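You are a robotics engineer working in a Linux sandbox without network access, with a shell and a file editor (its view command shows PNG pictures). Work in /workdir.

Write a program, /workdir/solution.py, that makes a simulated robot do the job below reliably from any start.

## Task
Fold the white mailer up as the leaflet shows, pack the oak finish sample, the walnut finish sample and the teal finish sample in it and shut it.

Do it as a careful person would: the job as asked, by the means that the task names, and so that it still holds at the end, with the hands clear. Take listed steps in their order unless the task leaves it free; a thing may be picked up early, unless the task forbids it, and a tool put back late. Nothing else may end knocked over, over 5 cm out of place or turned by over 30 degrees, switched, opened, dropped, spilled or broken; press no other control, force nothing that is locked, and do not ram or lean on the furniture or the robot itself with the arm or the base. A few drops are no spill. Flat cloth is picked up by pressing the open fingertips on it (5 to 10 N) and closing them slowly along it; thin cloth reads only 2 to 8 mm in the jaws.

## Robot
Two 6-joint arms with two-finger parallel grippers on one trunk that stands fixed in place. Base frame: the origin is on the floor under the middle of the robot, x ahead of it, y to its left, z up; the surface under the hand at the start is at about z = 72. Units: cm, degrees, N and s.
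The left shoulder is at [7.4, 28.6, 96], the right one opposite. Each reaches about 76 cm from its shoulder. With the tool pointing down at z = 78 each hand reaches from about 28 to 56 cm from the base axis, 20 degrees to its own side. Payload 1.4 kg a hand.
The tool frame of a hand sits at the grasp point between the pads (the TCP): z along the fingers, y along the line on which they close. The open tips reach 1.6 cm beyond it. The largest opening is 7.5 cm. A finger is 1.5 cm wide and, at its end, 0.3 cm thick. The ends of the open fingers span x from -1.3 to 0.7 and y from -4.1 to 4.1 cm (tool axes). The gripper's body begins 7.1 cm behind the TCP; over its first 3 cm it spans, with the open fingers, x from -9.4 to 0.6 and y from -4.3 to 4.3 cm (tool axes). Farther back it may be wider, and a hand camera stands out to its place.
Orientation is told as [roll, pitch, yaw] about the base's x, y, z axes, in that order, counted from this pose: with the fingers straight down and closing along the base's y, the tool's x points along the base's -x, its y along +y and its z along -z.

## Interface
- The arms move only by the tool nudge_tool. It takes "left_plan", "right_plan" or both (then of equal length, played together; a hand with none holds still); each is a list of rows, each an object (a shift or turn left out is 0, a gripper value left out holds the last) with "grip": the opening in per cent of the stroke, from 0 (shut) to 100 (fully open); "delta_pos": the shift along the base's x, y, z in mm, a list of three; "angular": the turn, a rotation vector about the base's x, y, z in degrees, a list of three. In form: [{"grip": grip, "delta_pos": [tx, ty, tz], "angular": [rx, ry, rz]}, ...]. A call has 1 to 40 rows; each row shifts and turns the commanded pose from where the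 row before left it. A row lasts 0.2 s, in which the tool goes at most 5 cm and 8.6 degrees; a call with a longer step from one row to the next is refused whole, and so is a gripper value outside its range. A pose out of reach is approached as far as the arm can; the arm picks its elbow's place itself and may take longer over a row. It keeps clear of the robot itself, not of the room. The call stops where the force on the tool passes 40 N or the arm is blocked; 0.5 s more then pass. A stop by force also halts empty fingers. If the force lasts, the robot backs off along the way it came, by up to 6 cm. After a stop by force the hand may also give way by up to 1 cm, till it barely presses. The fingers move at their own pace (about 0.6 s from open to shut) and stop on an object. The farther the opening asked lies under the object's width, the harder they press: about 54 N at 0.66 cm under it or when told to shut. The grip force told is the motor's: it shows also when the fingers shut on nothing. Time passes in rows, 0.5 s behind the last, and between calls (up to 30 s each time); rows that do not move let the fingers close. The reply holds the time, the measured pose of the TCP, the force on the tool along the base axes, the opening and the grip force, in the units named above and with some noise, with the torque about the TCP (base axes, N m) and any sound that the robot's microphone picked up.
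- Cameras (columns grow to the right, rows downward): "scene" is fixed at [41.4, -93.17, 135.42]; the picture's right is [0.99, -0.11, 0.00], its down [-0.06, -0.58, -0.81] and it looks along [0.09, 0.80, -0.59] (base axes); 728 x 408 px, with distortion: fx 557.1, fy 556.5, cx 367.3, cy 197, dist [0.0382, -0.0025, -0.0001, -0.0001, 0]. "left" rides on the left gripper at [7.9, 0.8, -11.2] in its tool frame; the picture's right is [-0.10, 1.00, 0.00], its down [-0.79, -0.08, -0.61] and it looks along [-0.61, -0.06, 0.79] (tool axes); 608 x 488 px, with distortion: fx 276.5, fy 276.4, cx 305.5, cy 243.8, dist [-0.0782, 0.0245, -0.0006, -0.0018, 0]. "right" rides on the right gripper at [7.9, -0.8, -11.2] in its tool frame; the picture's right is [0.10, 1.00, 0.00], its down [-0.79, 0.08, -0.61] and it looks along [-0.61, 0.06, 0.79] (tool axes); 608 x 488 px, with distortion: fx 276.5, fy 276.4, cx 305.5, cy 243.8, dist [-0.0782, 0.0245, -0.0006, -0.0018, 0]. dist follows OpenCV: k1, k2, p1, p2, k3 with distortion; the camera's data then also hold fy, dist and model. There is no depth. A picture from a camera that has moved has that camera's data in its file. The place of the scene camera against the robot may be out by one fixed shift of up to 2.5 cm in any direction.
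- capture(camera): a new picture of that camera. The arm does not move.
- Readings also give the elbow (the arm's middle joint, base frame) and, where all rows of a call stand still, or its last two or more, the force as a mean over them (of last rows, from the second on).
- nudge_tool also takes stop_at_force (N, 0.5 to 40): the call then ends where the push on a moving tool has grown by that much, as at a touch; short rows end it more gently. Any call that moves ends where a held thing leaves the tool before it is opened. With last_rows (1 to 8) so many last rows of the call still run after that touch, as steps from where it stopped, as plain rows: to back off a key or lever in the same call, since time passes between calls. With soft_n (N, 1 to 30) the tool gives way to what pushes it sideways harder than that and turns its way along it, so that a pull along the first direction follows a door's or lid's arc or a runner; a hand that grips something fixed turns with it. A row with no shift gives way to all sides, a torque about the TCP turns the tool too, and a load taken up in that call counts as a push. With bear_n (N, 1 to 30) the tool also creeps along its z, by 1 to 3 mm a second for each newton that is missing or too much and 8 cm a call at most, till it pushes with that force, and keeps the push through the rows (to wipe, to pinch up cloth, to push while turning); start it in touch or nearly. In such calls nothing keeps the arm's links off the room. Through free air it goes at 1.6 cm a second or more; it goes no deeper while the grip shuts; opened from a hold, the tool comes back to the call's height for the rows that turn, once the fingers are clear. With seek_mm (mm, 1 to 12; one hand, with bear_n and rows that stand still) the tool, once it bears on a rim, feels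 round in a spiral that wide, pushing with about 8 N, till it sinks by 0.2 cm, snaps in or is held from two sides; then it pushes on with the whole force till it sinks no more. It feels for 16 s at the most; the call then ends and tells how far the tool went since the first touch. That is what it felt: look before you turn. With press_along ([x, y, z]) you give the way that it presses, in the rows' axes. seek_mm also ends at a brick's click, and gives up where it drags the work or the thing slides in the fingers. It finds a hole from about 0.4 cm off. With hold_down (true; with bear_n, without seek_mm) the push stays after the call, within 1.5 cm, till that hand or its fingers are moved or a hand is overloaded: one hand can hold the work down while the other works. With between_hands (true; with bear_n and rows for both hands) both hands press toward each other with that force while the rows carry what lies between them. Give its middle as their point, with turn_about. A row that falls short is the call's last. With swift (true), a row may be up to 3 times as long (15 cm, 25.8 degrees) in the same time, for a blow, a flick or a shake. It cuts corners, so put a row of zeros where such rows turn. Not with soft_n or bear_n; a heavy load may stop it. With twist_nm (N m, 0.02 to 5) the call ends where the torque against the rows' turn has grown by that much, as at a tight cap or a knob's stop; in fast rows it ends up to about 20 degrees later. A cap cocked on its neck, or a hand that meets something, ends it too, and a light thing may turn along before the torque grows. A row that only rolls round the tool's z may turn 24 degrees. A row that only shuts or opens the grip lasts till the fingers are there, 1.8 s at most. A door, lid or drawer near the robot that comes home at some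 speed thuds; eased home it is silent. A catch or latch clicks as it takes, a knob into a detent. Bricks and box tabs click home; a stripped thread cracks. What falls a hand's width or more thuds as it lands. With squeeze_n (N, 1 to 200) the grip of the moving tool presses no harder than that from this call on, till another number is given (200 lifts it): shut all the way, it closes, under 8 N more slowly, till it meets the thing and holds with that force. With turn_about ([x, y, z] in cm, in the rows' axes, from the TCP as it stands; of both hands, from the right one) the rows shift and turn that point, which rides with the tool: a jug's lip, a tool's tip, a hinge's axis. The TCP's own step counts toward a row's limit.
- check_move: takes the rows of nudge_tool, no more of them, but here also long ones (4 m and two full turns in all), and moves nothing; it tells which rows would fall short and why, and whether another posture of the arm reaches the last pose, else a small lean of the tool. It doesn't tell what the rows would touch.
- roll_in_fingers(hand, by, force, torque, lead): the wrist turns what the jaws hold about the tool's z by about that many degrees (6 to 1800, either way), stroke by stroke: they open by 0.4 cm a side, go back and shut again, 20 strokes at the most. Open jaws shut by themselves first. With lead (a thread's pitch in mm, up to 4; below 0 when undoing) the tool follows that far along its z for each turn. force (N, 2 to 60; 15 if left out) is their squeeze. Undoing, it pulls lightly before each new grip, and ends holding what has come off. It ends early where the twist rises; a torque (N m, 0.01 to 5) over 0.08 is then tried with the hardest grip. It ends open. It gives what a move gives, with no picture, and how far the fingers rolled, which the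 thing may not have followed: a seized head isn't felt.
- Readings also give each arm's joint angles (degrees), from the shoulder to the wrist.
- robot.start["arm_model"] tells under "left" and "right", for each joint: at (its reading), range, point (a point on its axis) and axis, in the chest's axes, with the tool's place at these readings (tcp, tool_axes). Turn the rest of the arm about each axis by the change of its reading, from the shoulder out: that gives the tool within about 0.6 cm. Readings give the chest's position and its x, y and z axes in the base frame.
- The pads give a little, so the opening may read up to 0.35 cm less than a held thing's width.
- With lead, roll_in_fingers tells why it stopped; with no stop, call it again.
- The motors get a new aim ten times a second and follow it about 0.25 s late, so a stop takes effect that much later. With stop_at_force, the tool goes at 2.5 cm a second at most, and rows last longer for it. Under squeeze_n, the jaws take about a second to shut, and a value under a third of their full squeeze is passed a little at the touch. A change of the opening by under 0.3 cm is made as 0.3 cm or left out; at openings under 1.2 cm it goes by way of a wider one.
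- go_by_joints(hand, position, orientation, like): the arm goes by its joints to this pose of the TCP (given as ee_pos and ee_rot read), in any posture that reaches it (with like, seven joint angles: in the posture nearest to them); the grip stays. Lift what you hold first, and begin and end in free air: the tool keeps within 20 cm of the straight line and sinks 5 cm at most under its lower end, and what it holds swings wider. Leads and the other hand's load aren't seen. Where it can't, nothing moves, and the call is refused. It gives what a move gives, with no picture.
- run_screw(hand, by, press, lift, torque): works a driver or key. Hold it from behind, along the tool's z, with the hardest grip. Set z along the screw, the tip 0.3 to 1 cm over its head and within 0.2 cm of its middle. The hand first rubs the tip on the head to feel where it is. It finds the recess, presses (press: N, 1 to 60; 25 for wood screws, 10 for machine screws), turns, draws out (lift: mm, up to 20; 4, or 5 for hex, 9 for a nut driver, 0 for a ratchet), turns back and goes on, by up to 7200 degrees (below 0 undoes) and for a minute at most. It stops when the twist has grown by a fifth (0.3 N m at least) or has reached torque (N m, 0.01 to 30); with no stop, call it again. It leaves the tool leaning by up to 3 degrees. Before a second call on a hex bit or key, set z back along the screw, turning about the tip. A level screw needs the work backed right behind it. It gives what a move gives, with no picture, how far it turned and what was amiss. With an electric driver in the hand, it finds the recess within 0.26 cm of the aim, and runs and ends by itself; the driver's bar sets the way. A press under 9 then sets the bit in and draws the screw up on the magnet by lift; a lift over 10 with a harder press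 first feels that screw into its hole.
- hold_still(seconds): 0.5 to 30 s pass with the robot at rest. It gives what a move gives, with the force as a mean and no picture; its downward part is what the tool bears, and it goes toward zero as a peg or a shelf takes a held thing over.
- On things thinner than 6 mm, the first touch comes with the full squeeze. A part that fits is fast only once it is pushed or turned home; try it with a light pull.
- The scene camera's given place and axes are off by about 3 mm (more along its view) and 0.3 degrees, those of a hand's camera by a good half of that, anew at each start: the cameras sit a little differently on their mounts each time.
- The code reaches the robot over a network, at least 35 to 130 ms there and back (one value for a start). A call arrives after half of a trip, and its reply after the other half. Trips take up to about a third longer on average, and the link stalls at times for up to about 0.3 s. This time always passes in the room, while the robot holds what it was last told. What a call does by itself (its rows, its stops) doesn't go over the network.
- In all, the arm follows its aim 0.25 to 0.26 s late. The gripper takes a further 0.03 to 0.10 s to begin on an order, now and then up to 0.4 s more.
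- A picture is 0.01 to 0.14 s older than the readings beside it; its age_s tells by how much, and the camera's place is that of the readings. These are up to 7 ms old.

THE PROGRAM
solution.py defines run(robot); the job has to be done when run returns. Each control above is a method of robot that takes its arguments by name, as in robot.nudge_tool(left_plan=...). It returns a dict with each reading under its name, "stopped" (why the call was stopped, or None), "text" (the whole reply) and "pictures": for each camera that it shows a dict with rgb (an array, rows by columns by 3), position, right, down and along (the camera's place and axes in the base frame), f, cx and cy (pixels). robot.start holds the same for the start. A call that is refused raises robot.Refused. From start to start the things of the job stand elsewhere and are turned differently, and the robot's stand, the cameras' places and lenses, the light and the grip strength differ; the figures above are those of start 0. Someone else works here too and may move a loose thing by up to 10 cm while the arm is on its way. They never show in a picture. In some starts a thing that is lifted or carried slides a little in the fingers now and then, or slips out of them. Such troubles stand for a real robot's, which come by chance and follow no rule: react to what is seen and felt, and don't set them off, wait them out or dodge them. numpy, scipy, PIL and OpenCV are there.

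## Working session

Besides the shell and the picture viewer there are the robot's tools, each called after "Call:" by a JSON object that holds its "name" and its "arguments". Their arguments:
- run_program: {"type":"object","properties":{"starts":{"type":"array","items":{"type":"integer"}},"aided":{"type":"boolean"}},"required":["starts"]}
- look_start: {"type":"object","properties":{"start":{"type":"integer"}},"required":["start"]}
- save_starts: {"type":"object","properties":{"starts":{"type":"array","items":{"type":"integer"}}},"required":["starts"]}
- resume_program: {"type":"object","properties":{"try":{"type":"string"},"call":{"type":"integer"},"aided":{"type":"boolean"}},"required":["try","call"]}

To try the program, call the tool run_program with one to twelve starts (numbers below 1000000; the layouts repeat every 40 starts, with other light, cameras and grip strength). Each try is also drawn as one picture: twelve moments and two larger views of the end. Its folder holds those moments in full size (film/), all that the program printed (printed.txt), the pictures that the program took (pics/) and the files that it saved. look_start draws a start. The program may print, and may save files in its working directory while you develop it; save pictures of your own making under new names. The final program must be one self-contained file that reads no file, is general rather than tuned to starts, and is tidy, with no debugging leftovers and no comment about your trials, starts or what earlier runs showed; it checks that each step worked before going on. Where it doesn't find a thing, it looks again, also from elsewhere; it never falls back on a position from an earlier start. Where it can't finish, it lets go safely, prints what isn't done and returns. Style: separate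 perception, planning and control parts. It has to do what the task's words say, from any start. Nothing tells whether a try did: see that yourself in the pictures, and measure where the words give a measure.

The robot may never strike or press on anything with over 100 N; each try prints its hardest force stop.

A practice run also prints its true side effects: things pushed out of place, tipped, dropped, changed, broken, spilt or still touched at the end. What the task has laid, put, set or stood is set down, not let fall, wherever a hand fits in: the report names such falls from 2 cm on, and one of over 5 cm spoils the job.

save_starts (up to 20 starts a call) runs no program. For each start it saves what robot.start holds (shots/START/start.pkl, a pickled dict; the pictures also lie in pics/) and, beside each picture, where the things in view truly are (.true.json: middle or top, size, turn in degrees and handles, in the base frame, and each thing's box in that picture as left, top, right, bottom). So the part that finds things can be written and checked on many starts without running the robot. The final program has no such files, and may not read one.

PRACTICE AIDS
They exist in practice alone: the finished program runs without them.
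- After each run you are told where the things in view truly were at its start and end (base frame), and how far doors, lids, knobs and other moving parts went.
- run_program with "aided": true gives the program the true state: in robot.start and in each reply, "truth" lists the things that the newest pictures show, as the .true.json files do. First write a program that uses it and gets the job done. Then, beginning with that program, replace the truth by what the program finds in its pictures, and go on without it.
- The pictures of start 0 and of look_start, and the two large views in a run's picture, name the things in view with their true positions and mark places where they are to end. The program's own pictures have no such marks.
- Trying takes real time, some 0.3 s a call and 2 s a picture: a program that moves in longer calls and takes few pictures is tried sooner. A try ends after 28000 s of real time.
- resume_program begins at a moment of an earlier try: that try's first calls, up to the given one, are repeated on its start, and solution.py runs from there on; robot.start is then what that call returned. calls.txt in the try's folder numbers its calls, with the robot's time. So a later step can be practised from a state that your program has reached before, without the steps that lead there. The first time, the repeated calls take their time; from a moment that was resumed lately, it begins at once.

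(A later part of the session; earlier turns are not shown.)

```bash
cd /workdir && ls && wc -l src/*.py dev.py build.py off.py && cat src/a_geometry.py src/b_models.py
```

```text
blank.py
build.py
dev.py
e1.py
e10.py
e11.py
e12.py
e13.py
e14.py
e15.py
e2.py
e3.py
e4.py
e5.py
e6.py
e6b.py
e7.py
e8.py
e9.py
fake.py
lg.sh
lg2.sh
lg3.sh
lib0.py
lib1.py
mk.sh
model.py
off.py
pb.py
pc.py
pics
res.py
resume.py
runs
shots
solution.py
src
start0
tmp
   86 src/a_geometry.py
  164 src/b_models.py
  291 src/c_perception.py
  215 src/d_control.py
   92 src/e_plan.py
  573 src/f_job.py
   10 src/g_run.py
  124 dev.py
   24 build.py
   65 off.py
 1644 total
"""Fold the white mailer, pack the three finish samples in it and shut it.

Parts: geometry, models (mailer, arm), perception, control, plan.
Units: cm, degrees, N. The mailer's frame lies on the table under the middle of its
base, with x toward the lid, y to the left and z up.
"""
from collections import namedtuple

import cv2
import numpy as np
from scipy.spatial.transform import Rotation

X, Y, Z = np.eye(3)
TABLE = 72.0
LEFT, RIGHT = 1, -1
NAME = {LEFT: "left", RIGHT: "right"}


class Trouble(Exception):
    """A step did not work out."""


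# ---------------------------------------------------------------- geometry

def vec(*values):
    return np.array(values, float)


def unit(v):
    return np.asarray(v, float) / np.linalg.norm(v)


def cos_sin(angle):
    return np.cos(np.radians(angle)), np.sin(np.radians(angle))


def rot(axis, angle):
    """Rotation matrix about a unit axis."""
    c, s = cos_sin(angle)
    x, y, z = axis
    k = np.array([[0, -z, y], [z, 0, -x], [-y, x, 0]])
    return np.eye(3) + s * k + (1 - c) * k @ k


def turned(vector):
    """Rotation matrix of a rotation vector."""
    angle = np.linalg.norm(vector)
    return rot(vector / angle, angle) if angle > 1e-9 else np.eye(3)


def turn_vector(R):
    return Rotation.from_matrix(R).as_rotvec(degrees=True)


def pose(R=np.eye(3), p=(0, 0, 0)):
    T = np.eye(4)
    T[:3, :3], T[:3, 3] = R, p
    return T


def about(point, R):
    return pose(R, point - R @ point)


def inverse(T):
    return pose(T[:3, :3].T, -T[:3, :3].T @ T[:3, 3])


def apply(T, points):
    return np.asarray(points, float) @ T[:3, :3].T + T[:3, 3]


def small_move(v):
    """Pose of three shifts and a rotation vector."""
    return pose(turned(v[3:6]), v[:3])


def on_table(place):
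    """Pose of (x, y, heading) on the table."""
    return pose(rot(Z, place[2]), (place[0], place[1], TABLE))


def wrap(angle, period=360):
    return (angle + period / 2) % period - period / 2


# ---------------------------------------------------------------- models of the mailer and the samples

CARD = 0.3


class Panel:
    """A convex piece of the blank. Its crease lies `reach` from the middle of the base,
    square to `out`, the way in which the panel points while the blank is flat."""

    def __init__(self, parent, out, reach, outline):
        self.parent, self.out, self.reach = parent, np.asarray(out, float), reach
        self.outline = corners = np.array(outline, float)
        sides = np.roll(corners, -1, 0) - corners
        lengths = np.linalg.norm(sides, axis=1)
        normals = np.c_[sides[:, 1], -sides[:, 0], np.zeros(len(sides))] / lengths[:, None]
        normals *= np.sign(((corners - corners.mean(0)) * normals[:, :2]).sum(1))[:, None]
        self.normals = np.vstack([Z, -Z, normals])
        self.offsets = np.r_[CARD, 0, (normals[:, :2] * corners).sum(1)]
        self.white = np.arange(len(self.normals)) < 2
        self.rim = np.array([[*(corner + side * t / length), z, *(side / length), 0]
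                             for corner, side, length in zip(corners, sides, lengths)
                             for t in np.arange(0.3 + (length - 0.6) % 0.7 / 2, length - 0.29, 0.7)
                             for z in (0, CARD)])
        self.axis = np.cross(self.out, Z)

    def mark_crease(self, out, reach):
        """Creases are white like the faces; cut edges are brown."""
        self.white |= (self.normals @ out > 0.999) & (abs(self.offsets - reach) < 0.01)


def make_panels():
    def rect(x0, x1, y0, y1):
        return [(x0, y0), (x1, y0), (x1, y1), (x0, y1)]

    tuck = [(23.12, 8.35), (26.9, 8.35), (28.15, 7.8), (28.75, 7.0), (28.97, 6.1)]
    ear = [(11.87, 9.49), (11.7, 12.3), (10.28, 14.8), (6.4, 14.8), (5.95, 14.5), (5.9, 9.49)]
    inner = [(-5.33, 17.0), (5.33, 17.0), (5.08, 23.36), (-5.08, 23.36)]
    wing = [(22.48, 8.75), (20.45, 14.37), (17.05, 14.37), (15.33, 13.27), (14.0, 12.1),
            (12.82, 10.55), (12.42, 8.75)]
    panels = {"base": Panel(None, X, 0, rect(-5.65, 5.65, -9.83, 9.83)),
              "front wall": Panel("base", -X, 5.65, rect(-12.13, -5.65, -9.49, 9.49)),
              "back wall": Panel("base", X, 5.65, rect(5.65, 12.12, -9.49, 9.49)),
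              "lid": Panel("back wall", X, 12.12, rect(12.12, 23.12, -8.75, 8.75)),
              "tuck": Panel("lid", X, 23.12, tuck + [(x, -y) for x, y in tuck[::-1]])}
    for s, side in NAME.items():
        for name, parent, reach, outline in (
                ("front ear", "front wall", 9.49, [(-x, y) for x, y in ear]),
                ("back ear", "back wall", 9.49, ear),
                ("outer wall", "base", 9.83, rect(-5.79, 5.79, 9.83, 16.33)),
                ("wall top", f"{side} outer wall", 16.33, rect(-5.35, 5.35, 16.33, 17.0)),
                ("inner wall", f"{side} wall top", 17.0, inner),
                ("wing", "lid", 8.75, wing)):
            panels[f"{side} {name}"] = Panel(parent, s * Y, reach, [(x, s * y) for x, y in outline])
    for panel in panels.values():
        if panel.parent:
            panel.mark_crease(-panel.out, -panel.reach)
            panels[panel.parent].mark_crease(panel.out, panel.reach)
    return panels


PANELS = make_panels()


def panel_poses(angles):
    """Where each panel has gone from the flat blank (crease angles: 0 flat, 90 shut)."""
    poses = {"base": np.eye(4)}
    for name, panel in PANELS.items():
        if panel.parent:
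            crease = panel.out * panel.reach + CARD / 2 * Z
            poses[name] = poses[panel.parent] @ about(crease, rot(panel.axis, angles[name]))
    return poses


SAMPLES = ("oak", "walnut", "teal")
SAMPLE = vec(8.0, 5.2, 1.6)
LABEL, LABEL_OFFSET = vec(5.0, 1.45), 1.17
BOARD = 1.4


# ---------------------------------------------------------------- model of an arm

TIP = vec(0, 0, 1.6)


def block(xs, ys, zs):
    return np.array([(x, y, z) for x in xs for y in ys for z in zs], float)


def hand_shapes(opening):
    """Convex parts of a gripper, in the tool's frame."""
    fingers = [np.vstack([block((front, 0.65), (s * opening / 2, s * (opening / 2 + thick)), [z])
                          for z, front, thick in ((1.6, -0.6, 0.25), (-3.5, -5.2, 1.45), (-6.9, -6.5, 2.35))])
               for s in (1, -1)]
    return fingers + [block((-9.6, 0.6), (-4.6, 4.6), (-6.3, -10)), block((-7.4, -1.3), (-3, 3), (-10, -25))]


class Arm:
    """Kinematics of one arm, as its motors read it and as it truly stands.

    `error` holds what sets the two apart: six joint offsets, the shift and tilt of the
    arm's foot, and the shift and turn of the hand camera on its mount."""

    JOINTS = [0, 1, 3, 4, 5, 6]
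    STIFFNESS = vec(80, 80, 80, 12, 10, 10)         # N m per radian, of the servos
    FLEX = vec(0, 0.03, 0.08, 0.5, 0.3, 0)          # degrees per N m, behind the motors
    MASSES = (1.3, 0.85, 0.46, 0.36, 0.55)          # kg, from the upper arm to the hand
    ERROR = np.r_[np.zeros(10), -0.7, np.zeros(7)]
    SPREAD = vec(0.8, 0.5, 0.5, 2.8, 2.5, 2.5, 1.2, 0.4, 0.3, 0.25, 0.3, 0.05,
                 0.2, 0.2, 0.2, 0.15, 0.15, 0.15)

    def __init__(self, model, chest):
        self.zero = np.array(model["at"])[self.JOINTS]
        self.limits = np.array(model["range"])[self.JOINTS]
        self.points = np.array(model["point"])[self.JOINTS] + chest
        self.axes = [unit(model["axis"][j]) for j in self.JOINTS]
        axes = Rotation.from_matrix(np.array(model["tool_axes"]).T).as_matrix()
        self.tool = pose(axes, np.array(model["tcp"]) + chest)

    def chain(self, joints):
        """Pose of the tool, with a point on each joint's axis and these axes."""
        T, points, axes = np.eye(4), [], []
        for point, axis, angle in zip(self.points, self.axes, joints - self.zero):
            points.append(apply(T, point))
            axes.append(T[:3, :3] @ axis)
            T = T @ about(point, rot(axis, angle))
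        return T @ self.tool, np.array(points), np.array(axes)

    def solve(self, goal, joints):
        for _ in range(30):
            T, points, axes = self.chain(joints)
            miss = np.r_[goal[:3, 3] - T[:3, 3], 0.35 * turn_vector(goal[:3, :3] @ T[:3, :3].T)]
            if np.linalg.norm(miss) < 0.005:
                break
            J = np.vstack([np.cross(axes, T[:3, 3] - points).T, 20 * axes.T])
            step = np.degrees(np.linalg.solve(J.T @ J + 0.5 * np.eye(6), J.T @ miss))
            joints = np.clip(joints + step * min(1, 25 / abs(step).max()), *self.limits.T)
        return joints

    def torques(self, joints, force, point):
        _, points, axes = self.chain(joints)
        return np.cross(axes, point - points) @ force / 100

    def sag(self, joints):
        T, points, axes = self.chain(joints)
        centres = [*(points[1:-1] + points[2:]) / 2, apply(T, (-3, 0, -10))]
        return self.FLEX * sum(-0.0981 * mass * np.cross(axes, centre - points)[:, 2] * (np.arange(6) <= link)
                               for link, (mass, centre) in enumerate(zip(self.MASSES, centres), 1))

    def foot(self, error):
        middle = pose(p=self.points[0])
        return middle @ small_move(error[6:12]) @ inverse(middle)

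    def true_tool(self, joints, error):
        return self.foot(error) @ self.chain(joints + error[:6])[0]

    def aim(self, goal, force, point, joints, error):
        """The pose to command so that the tool truly stands at `goal` and presses with
        `force` at `point`; also the joint readings there."""
        true = self.solve(inverse(self.foot(error)) @ goal, joints + error[:6])
        torques = self.torques(true, force, point)
        joints = true - error[:6] - self.sag(true) + self.FLEX * torques
        return self.chain(joints + np.degrees(torques / self.STIFFNESS))[0], joints
```

```bash
cd /workdir && cat src/d_control.py src/e_plan.py
```

```text
# ---------------------------------------------------------------- control

DOWN = np.diag([-1.0, 1, -1])
WORLD = np.eye(4)


def tilted(yaw=0, to_x=0, to_y=0):
    """Fingers down and turned by `yaw`; the wrist then leans toward +x and +y."""
    return turned(vec(-to_y, to_x, 0)) @ rot(Z, yaw) @ DOWN


def leaning(angle, way, yaw):
    """The wrist leans by `angle` toward the compass direction `way`, from which `yaw` counts."""
    c, s = cos_sin(way)
    return tilted(way + yaw, angle * c, angle * s)


class Target(namedtuple("Target", "pose opening force point")):
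    """Where a tool should truly be, how far open, and with what force it presses on `point`."""

    def moved(self, T):
        return Target(T @ self.pose, self.opening, T[:3, :3] @ self.force, apply(T, self.point))

    def shifted(self, shift):
        return self.moved(pose(p=shift))

    def drawn_back(self, distance):
        return self.shifted(-distance * self.pose[:3, 2])

    def pressing(self, force):
        return self._replace(force=force + np.zeros(3))

    def opened(self, opening):
        return self._replace(opening=opening)


def spot_at(spot, point, attitude, opening=0):
    """Target that puts a spot of the tool at `point`."""
    return Target(pose(attitude, point - attitude @ spot), opening, np.zeros(3), np.array(point, float))


def tip_at(point, attitude, opening=0, finger=(0, 0, 0)):
    """Target that puts the fingertips at `point`, or the one that lies toward `finger`."""
    return spot_at(TIP + np.sign(attitude[:, 1] @ finger) * opening / 2 * Y, point, attitude, opening)


class Hands:
    """Moves the tools to true poses, given in the mailer's frame unless another is named."""

    def __init__(self, robot, tracker):
        self.robot, self.tracker, self.reply = robot, tracker, robot.start
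        self.command = {s: self.read_pose(s) for s in NAME}
        self.grip = {s: self.opening(s) for s in NAME}
        self.target = {s: self.stance(s, WORLD) for s in NAME}
        self.unsure = set(NAME)
        self.heard = ""

    @property
    def frame(self):
        return on_table(self.tracker.place)

    def read_pose(self, s):
        turn = Rotation.from_euler("xyz", self.reply[f"{NAME[s]}_ee_rot"], degrees=True)
        return pose(turn.as_matrix() @ DOWN, self.reply[f"{NAME[s]}_ee_pos"])

    def read_joints(self, s):
        return np.array(self.reply[f"{NAME[s]}_joint angles"], float)[Arm.JOINTS]

    def opening(self, s):
        return self.reply[f"{NAME[s]}_opening"]

    def flex(self, s):
        """How far the load bends each joint behind its motor."""
        arm, joints = self.tracker.arms[s], self.read_joints(s)
        return -arm.FLEX * arm.STIFFNESS * np.radians(arm.solve(self.command[s], joints) - joints)

    def tool(self, s, frame=None):
        """Where the tool truly is."""
        arm, joints = self.tracker.arms[s], self.read_joints(s)
        true = arm.true_tool(joints + arm.sag(joints) + self.flex(s), self.tracker.error(s))
        return inverse(self.frame if frame is None else frame) @ true

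    def tip(self, s, frame=None):
        return apply(self.tool(s, frame), TIP)

    def stance(self, s, frame=None):
        """A target at which the tool stays where it is, without a load."""
        tool = self.tool(s, frame)
        return Target(tool, self.grip[s], np.zeros(3), tool[:3, 3])

    def aimed(self, s):
        """The tool's last target."""
        return self.target[s].moved(inverse(self.frame))

    def move(self, paths, step=3.5, turn=8, wait=0, frame=None, **options):
        """Plays a target or a list of them for each hand, at most `step` cm and `turn` degrees a row."""
        frame = self.frame if frame is None else frame
        paths = {s: [target.moved(frame) for target in (path if isinstance(path, list) else [path])]
                 for s, path in paths.items()}
        self.target.update({s: path[-1] for s, path in paths.items()})
        self.heard = ""
        for _ in range(3):
            if self.play(self.rows(paths, step, turn, wait), options):
                return
            paths = {s: [target] for s, target in self.target.items()}
        raise Trouble("a move was cut short again and again")

    def rows(self, paths, step, turn, wait):
        rows, joints = {s: [] for s in paths}, {s: self.read_joints(s) for s in paths}
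        for i in range(max(map(len, paths.values()))):
            legs = {}
            for s, path in paths.items():
                goal, opening, force, point = path[min(i, len(path) - 1)]
                command, joints[s] = self.tracker.arms[s].aim(goal, force, point, joints[s], self.tracker.error(s))
                legs[s] = (command[:3, 3] - self.command[s][:3, 3],
                           turn_vector(command[:3, :3] @ self.command[s][:3, :3].T), self.grip[s], opening)
                self.command[s], self.grip[s] = command, opening
            count = int(np.ceil(max(max(np.linalg.norm(shift) / step, np.linalg.norm(spin) / turn, 1)
                                    for shift, spin, _, _ in legs.values())))
            for s, (shift, spin, before, after) in legs.items():
                notches = max(1, min(count, int(abs(after - before) / 0.4)))
                grips = before + (after - before) * np.ceil(np.arange(1, count + 1) * notches / count) / notches
                rows[s] += [{"delta_pos": (shift * 10 / count).tolist(), "angular": (spin / count).tolist(),
                             "grip": float(np.clip(grip / 0.075, 0, 100))} for grip in grips]
        return {s: plan + [{"delta_pos": [0, 0, 0]}] * wait for s, plan in rows.items()}

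    def play(self, rows, options):
        """Returns False if the call ended only because something left the jaws."""
        for first in range(0, max(map(len, rows.values())), 40):
            plans = {f"{NAME[s]}_plan": plan[first:first + 40] for s, plan in rows.items()}
            self.reply = self.robot.nudge_tool(**plans, **options)
            text, stopped = self.reply["text"], self.reply["stopped"]
            self.heard += text
            if stopped or "short by" in text:
                for s in NAME if stopped else rows:
                    self.command[s] = self.read_pose(s)
                    self.unsure.add(s)
                if "left the tool" in text:
                    return False
                raise Trouble(stopped or "a pose was out of reach")
        return True

    def settle(self, s):
        """At rest in free air a tool reads its command, which a stop leaves uncertain."""
        if s in self.unsure and np.linalg.norm((self.read_pose(s) - self.command[s])[:3, 3]) > 0.35:
            self.command[s] = self.read_pose(s)
        self.unsure.discard(s)

    def dwell(self, seconds):
        self.reply = self.robot.hold_still(seconds=seconds)

    def press(self, s, target, force):
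        """Comes down gently on a spot and bears on it."""
        self.move({s: [target.shifted(6 * Z), target.shifted(1.5 * Z)]})
        self.move({s: [target, target.pressing(-force * Z)]}, step=0.7)

    def swing(self, s, arc, start, end, target_at, forces, stride, behind=0.4, step=1.5):
        """Pushes a flap round its crease, with a force between `forces` that follows how far
        the fingertip has got. Returns the angle reached."""
        angle, force, outward = start, forces[0], 0
        for _ in range(16):
            goal = min(angle + stride, end)
            push = force * arc.normal((angle + goal) / 2)
            self.move({s: target_at(goal).shifted(outward * arc.along(goal)).pressing(push)}, step=step)
            reached, radius = arc.polar(self.tip(s), behind)
            stalled = force >= forces[1] and reached < angle + 2
            force = np.clip(force + 1.2 * np.radians(goal - reached) * radius, 0, forces[1])
            outward = np.clip(outward + 0.6 * (arc.polar(target_at(reached).point)[1] - radius), -1.5, 1.5)
            angle = reached
            if angle >= end - 3 or stalled:
                break
        return angle


class Eyes:
    """Takes pictures with the hand cameras and keeps the tracker up to date."""

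    def __init__(self, robot, tracker, hands):
        self.robot, self.tracker, self.hands = robot, tracker, hands

    def picture(self, s):
        """A view without the hands in it, the arm's joints and the camera's pose."""
        view = View(self.robot.capture(camera=NAME[s])["pictures"][NAME[s]])
        joints = self.tracker.joints_of(s, view, self.hands.read_joints(s)) + self.hands.flex(s)
        camera = self.tracker.camera(s, joints, self.tracker.error(s))
        for hand in NAME:
            tool = self.hands.tool(hand, camera)
            for shape in hand_shapes(self.hands.opening(hand)):
                view.hide(apply(tool, shape))
        return view, joints, camera

    def look(self, s, loose=None, shift=12, turn=30):
        """Finds the mailer near where it is thought to be, else within `shift` and `turn`."""
        tracker, loose = self.tracker, loose or {}
        view, joints, camera = self.picture(s)
        best = tracker.fit(s, view, joints, tracker.place, tracker.angles, loose)
        if not best or best.share() < 0.7:
            covariance = tracker.covariance.copy()
            tracker.expect(tracker.place, shift, turn)
            for place in tracker.search(view, camera, shift, turn)[:3]:
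                fit = tracker.fit(s, view, joints, place, tracker.angles, loose)
                if fit and (not best or fit.score > best.score + 15):
                    best = fit
            tracker.covariance = covariance
        if not best or best.share() < 0.6 or best.score < 25:
            return None
        tracker.accept(best)
        return best

    def samples(self, s, plane, span):
        """The samples whose tops lie in a plane of the robot's frame."""
        view, _, camera = self.picture(s)
        return find_samples(view, inverse(camera) @ plane, span)


# ---------------------------------------------------------------- planning

ramp = np.interp


class Arc(namedtuple("Arc", "centre out up")):
    """The circle on which a flap turns: it points along `out` when flat, along `up` at 90 degrees."""

    def along(self, angle):
        c, s = cos_sin(angle)
        return c * self.out + s * self.up

    def normal(self, angle):
        return self.along(angle + 90)

    def point(self, angle, radius, behind=0):
        return self.centre + radius * self.along(angle) - behind * self.normal(angle)

    def polar(self, point, behind=0):
        out, up = (point - self.centre) @ self.out, (point - self.centre) @ self.up
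        radius = np.hypot(out, up)
        return wrap(np.degrees(np.arctan2(up, out) + behind / radius) - 100) + 100, radius


def front_wall_arc(y):
    return Arc(vec(-5.65, y, 0.15), -X, Z)


def back_wall_arc(y):
    return Arc(vec(5.65, y, 0.15), X, Z)


def footprint(angles):
    """Points of the mailer's outline that are low enough to meet the sample board."""
    poses = panel_poses(angles)
    points = np.vstack([apply(poses[name], panel.rim[::6, :3]) for name, panel in PANELS.items()])
    return points[points[:, 2] < 3.5]


def room(points, places, samples):
    """Least distance between points of the mailer, at any of these places, and the sample board."""
    points = np.vstack([apply(on_table(place), points) for place in places])
    gaps = [np.linalg.norm(np.maximum(abs(apply(inverse(on_table(sample)), points) - 0)[:, :2] - SAMPLE[:2] / 2, 0),
                           axis=1).min() for sample in samples]
    return min(gaps) - 2.4


def best_site(wish, room_at):
    """The spot nearest to `wish` that leaves room enough."""
    spots = [vec(x, y) for x in np.arange(-3, 3.1, 1.5) for y in np.arange(0, 26, 1.0)]
    spots.sort(key=lambda spot: np.hypot(1.5 * spot[0], spot[1]))
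    return next((wish + spot for spot in spots if room_at(wish + spot) > 1), None)


def plan_stroke(place, goal, samples):
    """Where one two-handed stroke should take the flat blank on its way to `goal`."""
    points = footprint({name: 0 for name in PANELS})
    rest = wrap(goal[2] - place[2] + 60) - 60
    heading = place[2] + rest / np.ceil(abs(rest) / 66 + 1e-6)
    if abs(place[0] - goal[0]) < 6.5 and abs(place[1] - goal[1] - 4) < 13:
        site = best_site(goal[:2], lambda xy: room(points, np.linspace(place, (*xy, heading), 8)[1:], samples))
        if site is not None and site[1] < max(place[1], goal[1]) + 12:
            return np.r_[site, heading]
    site = best_site(goal[:2], lambda xy: room(points, np.linspace((*xy, place[2]), (*xy, heading), 6), samples))
    return np.r_[goal[:2] if site is None else site, place[2]]


def within_reach(s, point, attitude):
    """The attitude, leant toward the arm's shoulder as far as the reach demands."""
    shoulder = vec(6, s * 30, 96)
    axis = unit(np.cross(Z, shoulder - point))
    for angle in range(0, 60, 2):
        leant = rot(axis, angle) @ attitude
        if np.linalg.norm(point + leant @ vec(-4.35, 0, -25.65) - shoulder) < 50.5:
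            break
    return leant


def level_hand(s, swing, lean=65):
    """Lying nearly level, from the side and by `swing` from the front."""
    return rot(Z, s * swing) @ tilted(0, 0, s * lean)


def palm(s, opening, height=7.4):
    """Astride a side wall and leaning to the front, so that the gripper's body bears on its top."""
    return spot_at(vec(0.6, 0, -7.1), vec(-3.8, s * 9.35, height), tilted(0, -51, 0), opening)


def overview(s):
    return tip_at(vec(-7, s * 12, 19), tilted(-s * 15, -3, s * 10), 7.5)
```

```bash
cd /workdir && cat src/f_job.py | sed -n 1,300p
```

```text
class Job:
    """The steps of the job. Each ends by looking whether it worked, and may be begun anew."""

    def __init__(self, robot):
        self.tracker = Tracker(robot.start)
        self.hands = Hands(robot, self.tracker)
        self.eyes = Eyes(robot, self.tracker, self.hands)
        self.samples = {}
        self.packed = []
        self.holder = None

    # ---- looking

    def see(self, s, viewpoints=(), frame=None, **options):
        """Looks at the mailer from where the hand is or from each viewpoint, till it is found."""
        for viewpoint in viewpoints or [None]:
            if viewpoint:
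                self.hands.move({s: viewpoint}, wait=1, frame=frame)
                self.hands.settle(s)
            fit = self.eyes.look(s, **options)
            if fit:
                return fit
        raise Trouble("the mailer was not found")

    def expect(self, shift=0.4, turn=2, **angles):
        self.tracker.expect(self.tracker.place, shift, turn)

    def folded(self, angles, shift=0.4, turn=2):
        """Notes what the last moves should have done."""
        self.tracker.expect(self.tracker.place, shift, turn)
        self.tracker.angles.update(angles)

    def require(self, name, least):
        if self.tracker.angles[name] < least:
            raise Trouble(f"the {name} is not folded far enough")

    def survey(self):
        """Finds the blank and the samples; the varied views also tell the arms' errors."""
        hands, tracker = self.hands, self.tracker
        tracker.expect(np.r_[apply(hands.tool(LEFT, WORLD), (-13, 8, 0))[:2], 0], 3, 10)
        try:
            self.see(LEFT, shift=26, turn=180)
        except Trouble:
            self.see(LEFT, [tip_at(vec(30, y, 102), tilted(), 7.5) for y in (12, 28, 42)], WORLD, shift=30, turn=180)
        middle = on_table(np.r_[np.clip(tracker.place[:2], (38, 5), (45, 20)), 0])
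        for x, y, z, yaw, to_x, to_y in ((-8, 10, 20, 0, 0, 8), (-6, 13, 14, 10, 0, 42),
                                         (-2, 14, 19, -65, 0, 15), (-9, 11, 21, -10, -15, 0)):
            hands.move({s: tip_at(vec(x, s * y, z), tilted(s * yaw, to_x, s * to_y), 7.5) for s in NAME},
                       wait=1, frame=middle)
            for s in NAME:
                hands.settle(s)
                self.eyes.look(s)
        self.find_samples(SAMPLES)

    def find_samples(self, names):
        """Looks over the table's right part till these samples are found."""
        plane, missing = pose(p=(42, -18, TABLE + BOARD + SAMPLE[2])), set(names)
        for x, y, yaw in ((33, -20, 0), (33, -10, 0), (33, -30, 0), (27, -22, 0), (40, -28, 40), (38, -14, -25)):
            self.hands.move({RIGHT: tip_at(vec(x, y, 95), tilted(yaw), 7.5)}, wait=1, frame=WORLD)
            self.hands.settle(RIGHT)
            for name, place in self.eyes.samples(RIGHT, plane, 32).items():
                self.samples[name] = place + (*plane[:2, 3], 0)
                missing.discard(name)
            if not missing:
                return
        raise Trouble(f"the {' and the '.join(sorted(missing))} sample was not found")

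    # ---- the flat blank

    def turn_blank(self):
        """Slides the blank so that its front wall faces the right arm and its lid the left."""
        for _ in range(7):
            place = self.tracker.place
            end = plan_stroke(place, vec(41, 11, 80), self.samples.values())
            if abs(wrap(place[2] - 80)) < 7 and np.linalg.norm(end[:2] - place[:2]) < 2.2:
                return
            self.stroke(place, end)
        raise Trouble("the blank does not follow the fingers")

    def stroke(self, start, end):
        """Drags the blank with a fingertip of each hand."""
        hands, load = self.hands, 4.5
        offset = np.clip(vec(41, 14) - start[:2], -4, 4) * (abs(end[2] - start[2]) < 1)
        spots = {s: [np.r_[place[:2] + offset, TABLE + CARD]
                     + rot(Z, place[2] - (start[2] + end[2]) / 2) @ Y * s * (10.5 - 0.4 * np.linalg.norm(offset))
                     for place in np.linspace(start, end, 9)] for s in NAME}
        paths = {s: [tip_at(spot, within_reach(s, spot, tilted(0, 0, s * 12))) for spot in spots[s]] for s in NAME}
        pulls = {s: [load * (0.4 * unit(way) - Z) for way in np.gradient(spots[s], axis=0) + 1e-6] for s in NAME}
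        hands.move({s: [paths[s][0].shifted(z * Z) for z in (8, 1.5)] for s in NAME}, frame=WORLD)
        hands.move({s: [paths[s][0], paths[s][0].pressing(-load * Z)] for s in NAME}, step=0.8, frame=WORLD)
        hands.move({s: [target.pressing(pull) for target, pull in zip(paths[s], pulls[s])] for s in NAME},
                   step=2, wait=1, frame=WORLD)
        for _ in range(3):
            lags = {s: (spots[s][-1] - hands.tip(s, WORLD)) * (1, 1, 0) for s in NAME}
            if max(map(np.linalg.norm, lags.values())) < 0.5:
                break
            hands.move({s: hands.target[s].shifted(1.2 * lags[s]) for s in NAME}, step=1, wait=1, frame=WORLD)
        hands.move({s: [paths[s][-1].pressing(-load * Z), paths[s][-1].shifted(1.5 * Z)] for s in NAME},
                   step=2.5, frame=WORLD)
        self.tracker.expect(end, 1.5, 5)
        self.see_blank()

    def see_blank(self):
        middle = on_table(np.r_[np.clip(self.tracker.place[:2], (36, 5), (45, 20)), 0])
        self.hands.move({s: overview(s) for s in NAME}, wait=1, frame=middle)
        if not [s for s in NAME if self.eyes.look(s)]:
            self.see(LEFT, [overview(LEFT).shifted((-3, y, 8)) for y in (0, 12)], middle, shift=25, turn=180)

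    # ---- front and back wall

    def stand_back_wall(self):
        """The back wall is held down while the rest of the blank is turned over it; tipped
        back, the blank is left with its back wall standing and its front wall raised a little."""
        hands, arc = self.hands, Arc(vec(5.65, -3.5, 0.15), -X, Z)

        def left(point, lean):
            return tip_at(point, leaning(lean, ramp(lean, (15, 50), (-4, 5)), -90))

        def right(point, lean):
            return tip_at(point, leaning(lean, 170, 90))

        def under(a):
            point = arc.point(a, ramp(a, (5, 30, 80, 120), (16.3, 15.7, 11.6, 10.3)), 0.4)
            return right(np.maximum(point, (-99, -99, 0.9)), ramp(a, (5, 60, 100, 140), (42, 50, 45, 40)))

        def inside(a):
            point = arc.point(a, ramp(a, (0, 50, 90), (4.65, 11, 13)), -0.15) * (1, 0, 1)
            return left(point, ramp(a, (0, 40, 90), (22, 25, 50)))

        hold = left(vec(10.3, 0, 0.45), 55)
        hands.move({LEFT: hold.shifted(8 * Z), RIGHT: self.pad(arc.point(0, 19) + 7 * Z)})
        hands.press(LEFT, hold, 12)
        self.lift_edge(arc)
        hands.move({RIGHT: [right(vec(-14, -3.5, 14), 10), right(vec(-15, -3.5, 3), 35),
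                            right(vec(-13.5, -3.5, 0.7), 42), right(vec(-10.7, -3.5, 0.9), 42)]}, step=2.5)
        hands.move({RIGHT: [under(a) for a in range(8, 80, 7)]}, step=2.5)
        hands.swing(RIGHT, arc, 76, 134, under, (3, 5), 12, step=2.5)
        hands.dwell(6)
        hands.move({RIGHT: [under(a) for a in range(124, 66, -7)]}, step=2.5)
        hands.move({LEFT: [hold, left(vec(10.5, 0, 4), 55), inside(90)]}, step=2)
        angles = range(75, 0, -7)
        hands.move({LEFT: [inside(a) for a in angles], RIGHT: [under(max(a - 9, 0)) for a in angles]}, step=1.5)
        hold = left(vec(1, 0, 0.35), 22)
        hands.move({LEFT: [hold, hold.pressing(-18 * Z)]}, step=0.7)
        self.folded({"back wall": 63, "front wall": 10}, 1, 3)

    @staticmethod
    def pad(point):
        return tip_at(point, tilted(-103, -9, 5), 7.5, -X)

    def lift_edge(self, arc):
        """Pushes a pad against the blank's front edge and takes the edge up by friction."""
        hands, length, top = self.hands, 17.78, 42
        hold = hands.aimed(LEFT)
        for force in (7.5, 6.5, 8.5, 7, 6, 8):
            def edge(a, push=force):
                return self.pad(arc.point(a, length) - 0.15 * Z).pressing(arc.normal(a) - push * arc.along(a))

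            beside = self.pad(arc.point(0, length + 1.3) - 0.15 * Z)
            hands.move({RIGHT: [beside.shifted(3.5 * Z), beside.shifted(1.3 * Z)]})
            hands.move({RIGHT: beside.shifted(-0.7 * Z)}, step=0.7)
            hands.move({RIGHT: edge(0).pressing(force * X - 5 * Z), LEFT: hold.pressing(hold.force - 0.2 * force * X)},
                       step=1)
            hands.move({RIGHT: [edge(a) for a in np.arange(6.4, top + 1, 4.5)]}, step=1.5)
            finger = apply(hands.tool(RIGHT), apply(inverse(beside.pose), beside.point))
            hands.move({RIGHT: edge(top, -3), LEFT: hold}, step=1.5)
            if arc.polar(finger)[1] > length - 1.3:
                return
            hands.move({RIGHT: beside.shifted(12 * Z)})
        raise Trouble("the blank's edge does not come up")

    def fold_front_wall(self):
        hands, arc = self.hands, front_wall_arc(-3.5)

        def push(a):
            attitude = leaning(ramp(a, (30, 60, 110, 140), (42, 30, 32, 38)), 170, 90)
            return tip_at(arc.point(a, ramp(a, (30, 140), (5.2, 4.7)), 0.4), attitude)

        self.eyes.look(RIGHT, {"back wall": 8, "front wall": 5})
        self.eyes.look(LEFT, {"back wall": 8, "front wall": 5})
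        hands.swing(RIGHT, arc, 20, 148, push, (5.5, 8.5), 16)
        hands.dwell(15)
        hands.move({RIGHT: [push(a) for a in range(140, 69, -10)]
                    + [tip_at(vec(-11, -3.5, 6), leaning(35, 170, 90)), self.front_view()]}, step=2.5, wait=1)
        self.folded({"front wall": 83})
        self.see(RIGHT, loose={"back wall": 8, "front wall": 8})
        self.require("front wall", 74)

    @staticmethod
    def front_view():
        return tip_at(vec(-15, -2, 17), tilted(-20, -10, 0), 7.5)

    def fold_back_wall(self):
        """The right hand stops the mailer at the foot of its front wall."""
        hands, arc = self.hands, back_wall_arc(0)

        def push(a):
            return tip_at(arc.point(a, 7.2, 0.4), leaning(ramp(a, (60, 140), (55, 25)), 5, -90))

        stop = tip_at(vec(-6.2, 0, 0.7), leaning(50, 170, 90))
        hands.move({RIGHT: [stop.shifted((-5, 0, 4)), stop.shifted((-2.3, 0, 0.3))]})
        hands.move({RIGHT: stop}, step=1.5)
        hold = hands.aimed(LEFT).pressing(0)
        hands.move({LEFT: [hold, hold.shifted((1, 0, 3)), hold.shifted((3, 0, 12))]}, step=2.5)
        hands.move({LEFT: [tip_at(vec(8, 0, 24), tilted(-80, 15, 22)), tip_at(vec(21, 0, 24), tilted(-80, 25, 25)),
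                           tip_at(vec(20, 0, 14), tilted(-82, 42, 15)), tip_at(vec(14, 0, 7.5), leaning(55, 5, -90))]},
                   step=4.5)
        hands.swing(LEFT, arc, 58, 148, push, (2.5, 5), 16)
        hands.dwell(20)
        hands.move({LEFT: [push(a) for a in range(140, 65, -10)] + [tip_at(vec(13, 0, 8), leaning(45, 5, -90))]},
                   step=2.5)
        hands.move({RIGHT: [stop.shifted((-3, 0, 1.3)), self.front_view()]}, step=2.5, wait=1)
        self.folded({"back wall": 81}, 0.8, 3)
        self.see(RIGHT, loose={"back wall": 8, "front wall": 3, "lid": 2})
        self.require("back wall", 72)

    # ---- holding and carrying

    def hold_front_wall(self):
        """The left hand takes the front wall, turns the mailer to face the robot and holds it down."""
        hands, lean = self.hands, self.tracker.angles["front wall"] - 90
        hands.move({RIGHT: tip_at(vec(32, -24, 94), tilted(), 7.5)}, frame=WORLD)
        hands.move({LEFT: [tip_at(vec(16, 0, 26), tilted(-80, 20, 25)), tip_at(vec(-2, 0, 26), tilted(-85, 0, 25)),
                           tip_at(vec(-7, 8, 17), tilted(-90, -6, 22), 5)]})
        upright = tip_at(vec(-5.65, 5, 3.7), tilted(-90, 0, 25))
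        grip = upright.moved(about(front_wall_arc(5).centre, rot(Y, lean)))
        hands.move({LEFT: [grip.drawn_back(5).opened(5), grip.opened(5)]}, step=2.5)
        hands.move({LEFT: grip}, wait=3, squeeze_n=25)
        self.holder = LEFT
        points = np.vstack([footprint(self.tracker.angles), block((-2, 2), [-26.5], [0])])
        site = best_site(vec(39.5, 11), lambda xy: room(points, [(*xy, h) for h in (0, 15, 30)], self.samples.values()))
        self.carry(LEFT, upright, np.r_[site, 0])
        hands.move({LEFT: upright.moved(about(front_wall_arc(5).centre, rot(Y, 3))).pressing(-12 * Z)}, step=1)
        self.folded({"front wall": 88, "back wall": 78}, 1, 4)
        self.see(RIGHT, [overview(RIGHT)], loose={"back wall": 6, "front wall": 3, "lid": 2})

    def carry(self, s, grip, end):
        """Slides the mailer to another place by a wall that the hand holds."""
        start = self.tracker.place
        places = [start + (end - start) * vec(min(1, 1.5 * t), min(1, 1.5 * t), t) for t in np.linspace(0, 1, 13)]
        self.hands.move({s: [grip.pressing(-1.5 * Z).moved(on_table(place)) for place in places]},
                        step=1.5, turn=5, wait=2, frame=WORLD)
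        self.tracker.expect(end, 0.5, 2)

    def let_go(self, s, rise=5):
        """Takes the load off a hand that holds a wall, opens it and lifts it off."""
        hands = self.hands
        here = hands.stance(s)
        hands.move({s: here}, step=1, turn=3, wait=1)
        hands.move({s: here.opened(3)}, wait=2, squeeze_n=200)
        hands.move({s: here.opened(3).shifted(rise * Z)}, step=2.5)
        if self.holder == s:
            self.holder = None

    # ---- side walls

    def fold_ear(self, s, end):
        """Swings an ear in beyond square; `end` is 1 for the back wall's, -1 for the front wall's."""
        hands, back = self.hands, end > 0
        name = f"{NAME[s]} {'back' if back else 'front'} ear"
        wall = self.tracker.angles["back wall" if back else "front wall"]
        arc = Arc(vec(end * (5.65 + 2.5 * cos_sin(wall)[0]), s * 9.49, 0), s * Y, -end * X)

        def push(a, behind=0.8):
            if back:
                attitude = leaning(57, s * ramp(a, (0, 45, 90, 140), (85, 92, 112, 128)), -s * 90)
                return tip_at(arc.point(a, 4, behind) + ramp(a, (30, 100), (1.5, 3.1)) * Z, attitude)
            return tip_at(arc.point(a, 4, behind) + 2.8 * Z, tilted(-s * 75, -10, s * 37))

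        start = push(0, 2.2)
        hands.move({s: [start.shifted((-2, s * 6, 6)), start.shifted((0, s * 4.5, 1.5)), start]})
        hands.swing(s, arc, 0, 143 if back else 150, push, (1.2, 3), 25, behind=0.8)
        hands.dwell(4)
        hands.move({s: [push(a, 0.9)._replace(pose=pose(push(max(a, 90)).pose[:3, :3])) for a in ()]
                    + [tip_at(arc.point(a, 4, 0.9) + 3.1 * Z, push(max(a, 90)).pose[:3, :3]) for a in (125, 100, 75, 60)]
                    + [tip_at(vec(0, s * 18, 9), push(90).pose[:3, :3])]}, step=2.5)
        self.folded({name: 80})

    def fold_ears(self, s):
        for end in (1, -1):
            self.fold_ear(s, end)
        if s == RIGHT:
            self.right_back_wall()
        ears = [f"{NAME[s]} {end} ear" for end in ("front", "back")]
        self.see(s, [overview(s)], loose={ears[0]: 10, ears[1]: 10, "back wall": 5, "lid": 2, f"{NAME[s]} wing": 3})
        for ear in ears:
            self.require(ear, 65)

    def right_back_wall(self):
        """Pushes the back wall, which the ear's swing has tipped back, upright by the lid's wing."""
        def wing(a, y=11.3):
            return tip_at(back_wall_arc(-y).point(a, 10.4, 1.1), leaning(48, -103, 90))

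        self.hands.move({RIGHT: [tip_at(vec(3, -19, 11), leaning(48, -103, 90)), wing(52, 18), wing(52)]})
        self.hands.move({RIGHT: [wing(a) for a in (64, 75, 86, 100)]}, step=2, wait=2)
        self.hands.move({RIGHT: [wing(76), wing(76, 18), tip_at(vec(0, -20, 13), tilted(0, 0, -35))]}, step=2.5)
        self.folded({"back wall": 82, "right wing": 2})

    def roll_side_wall(self, s):
        """Raises the side flap, rolls it over the ears and pinches it down inside."""
```

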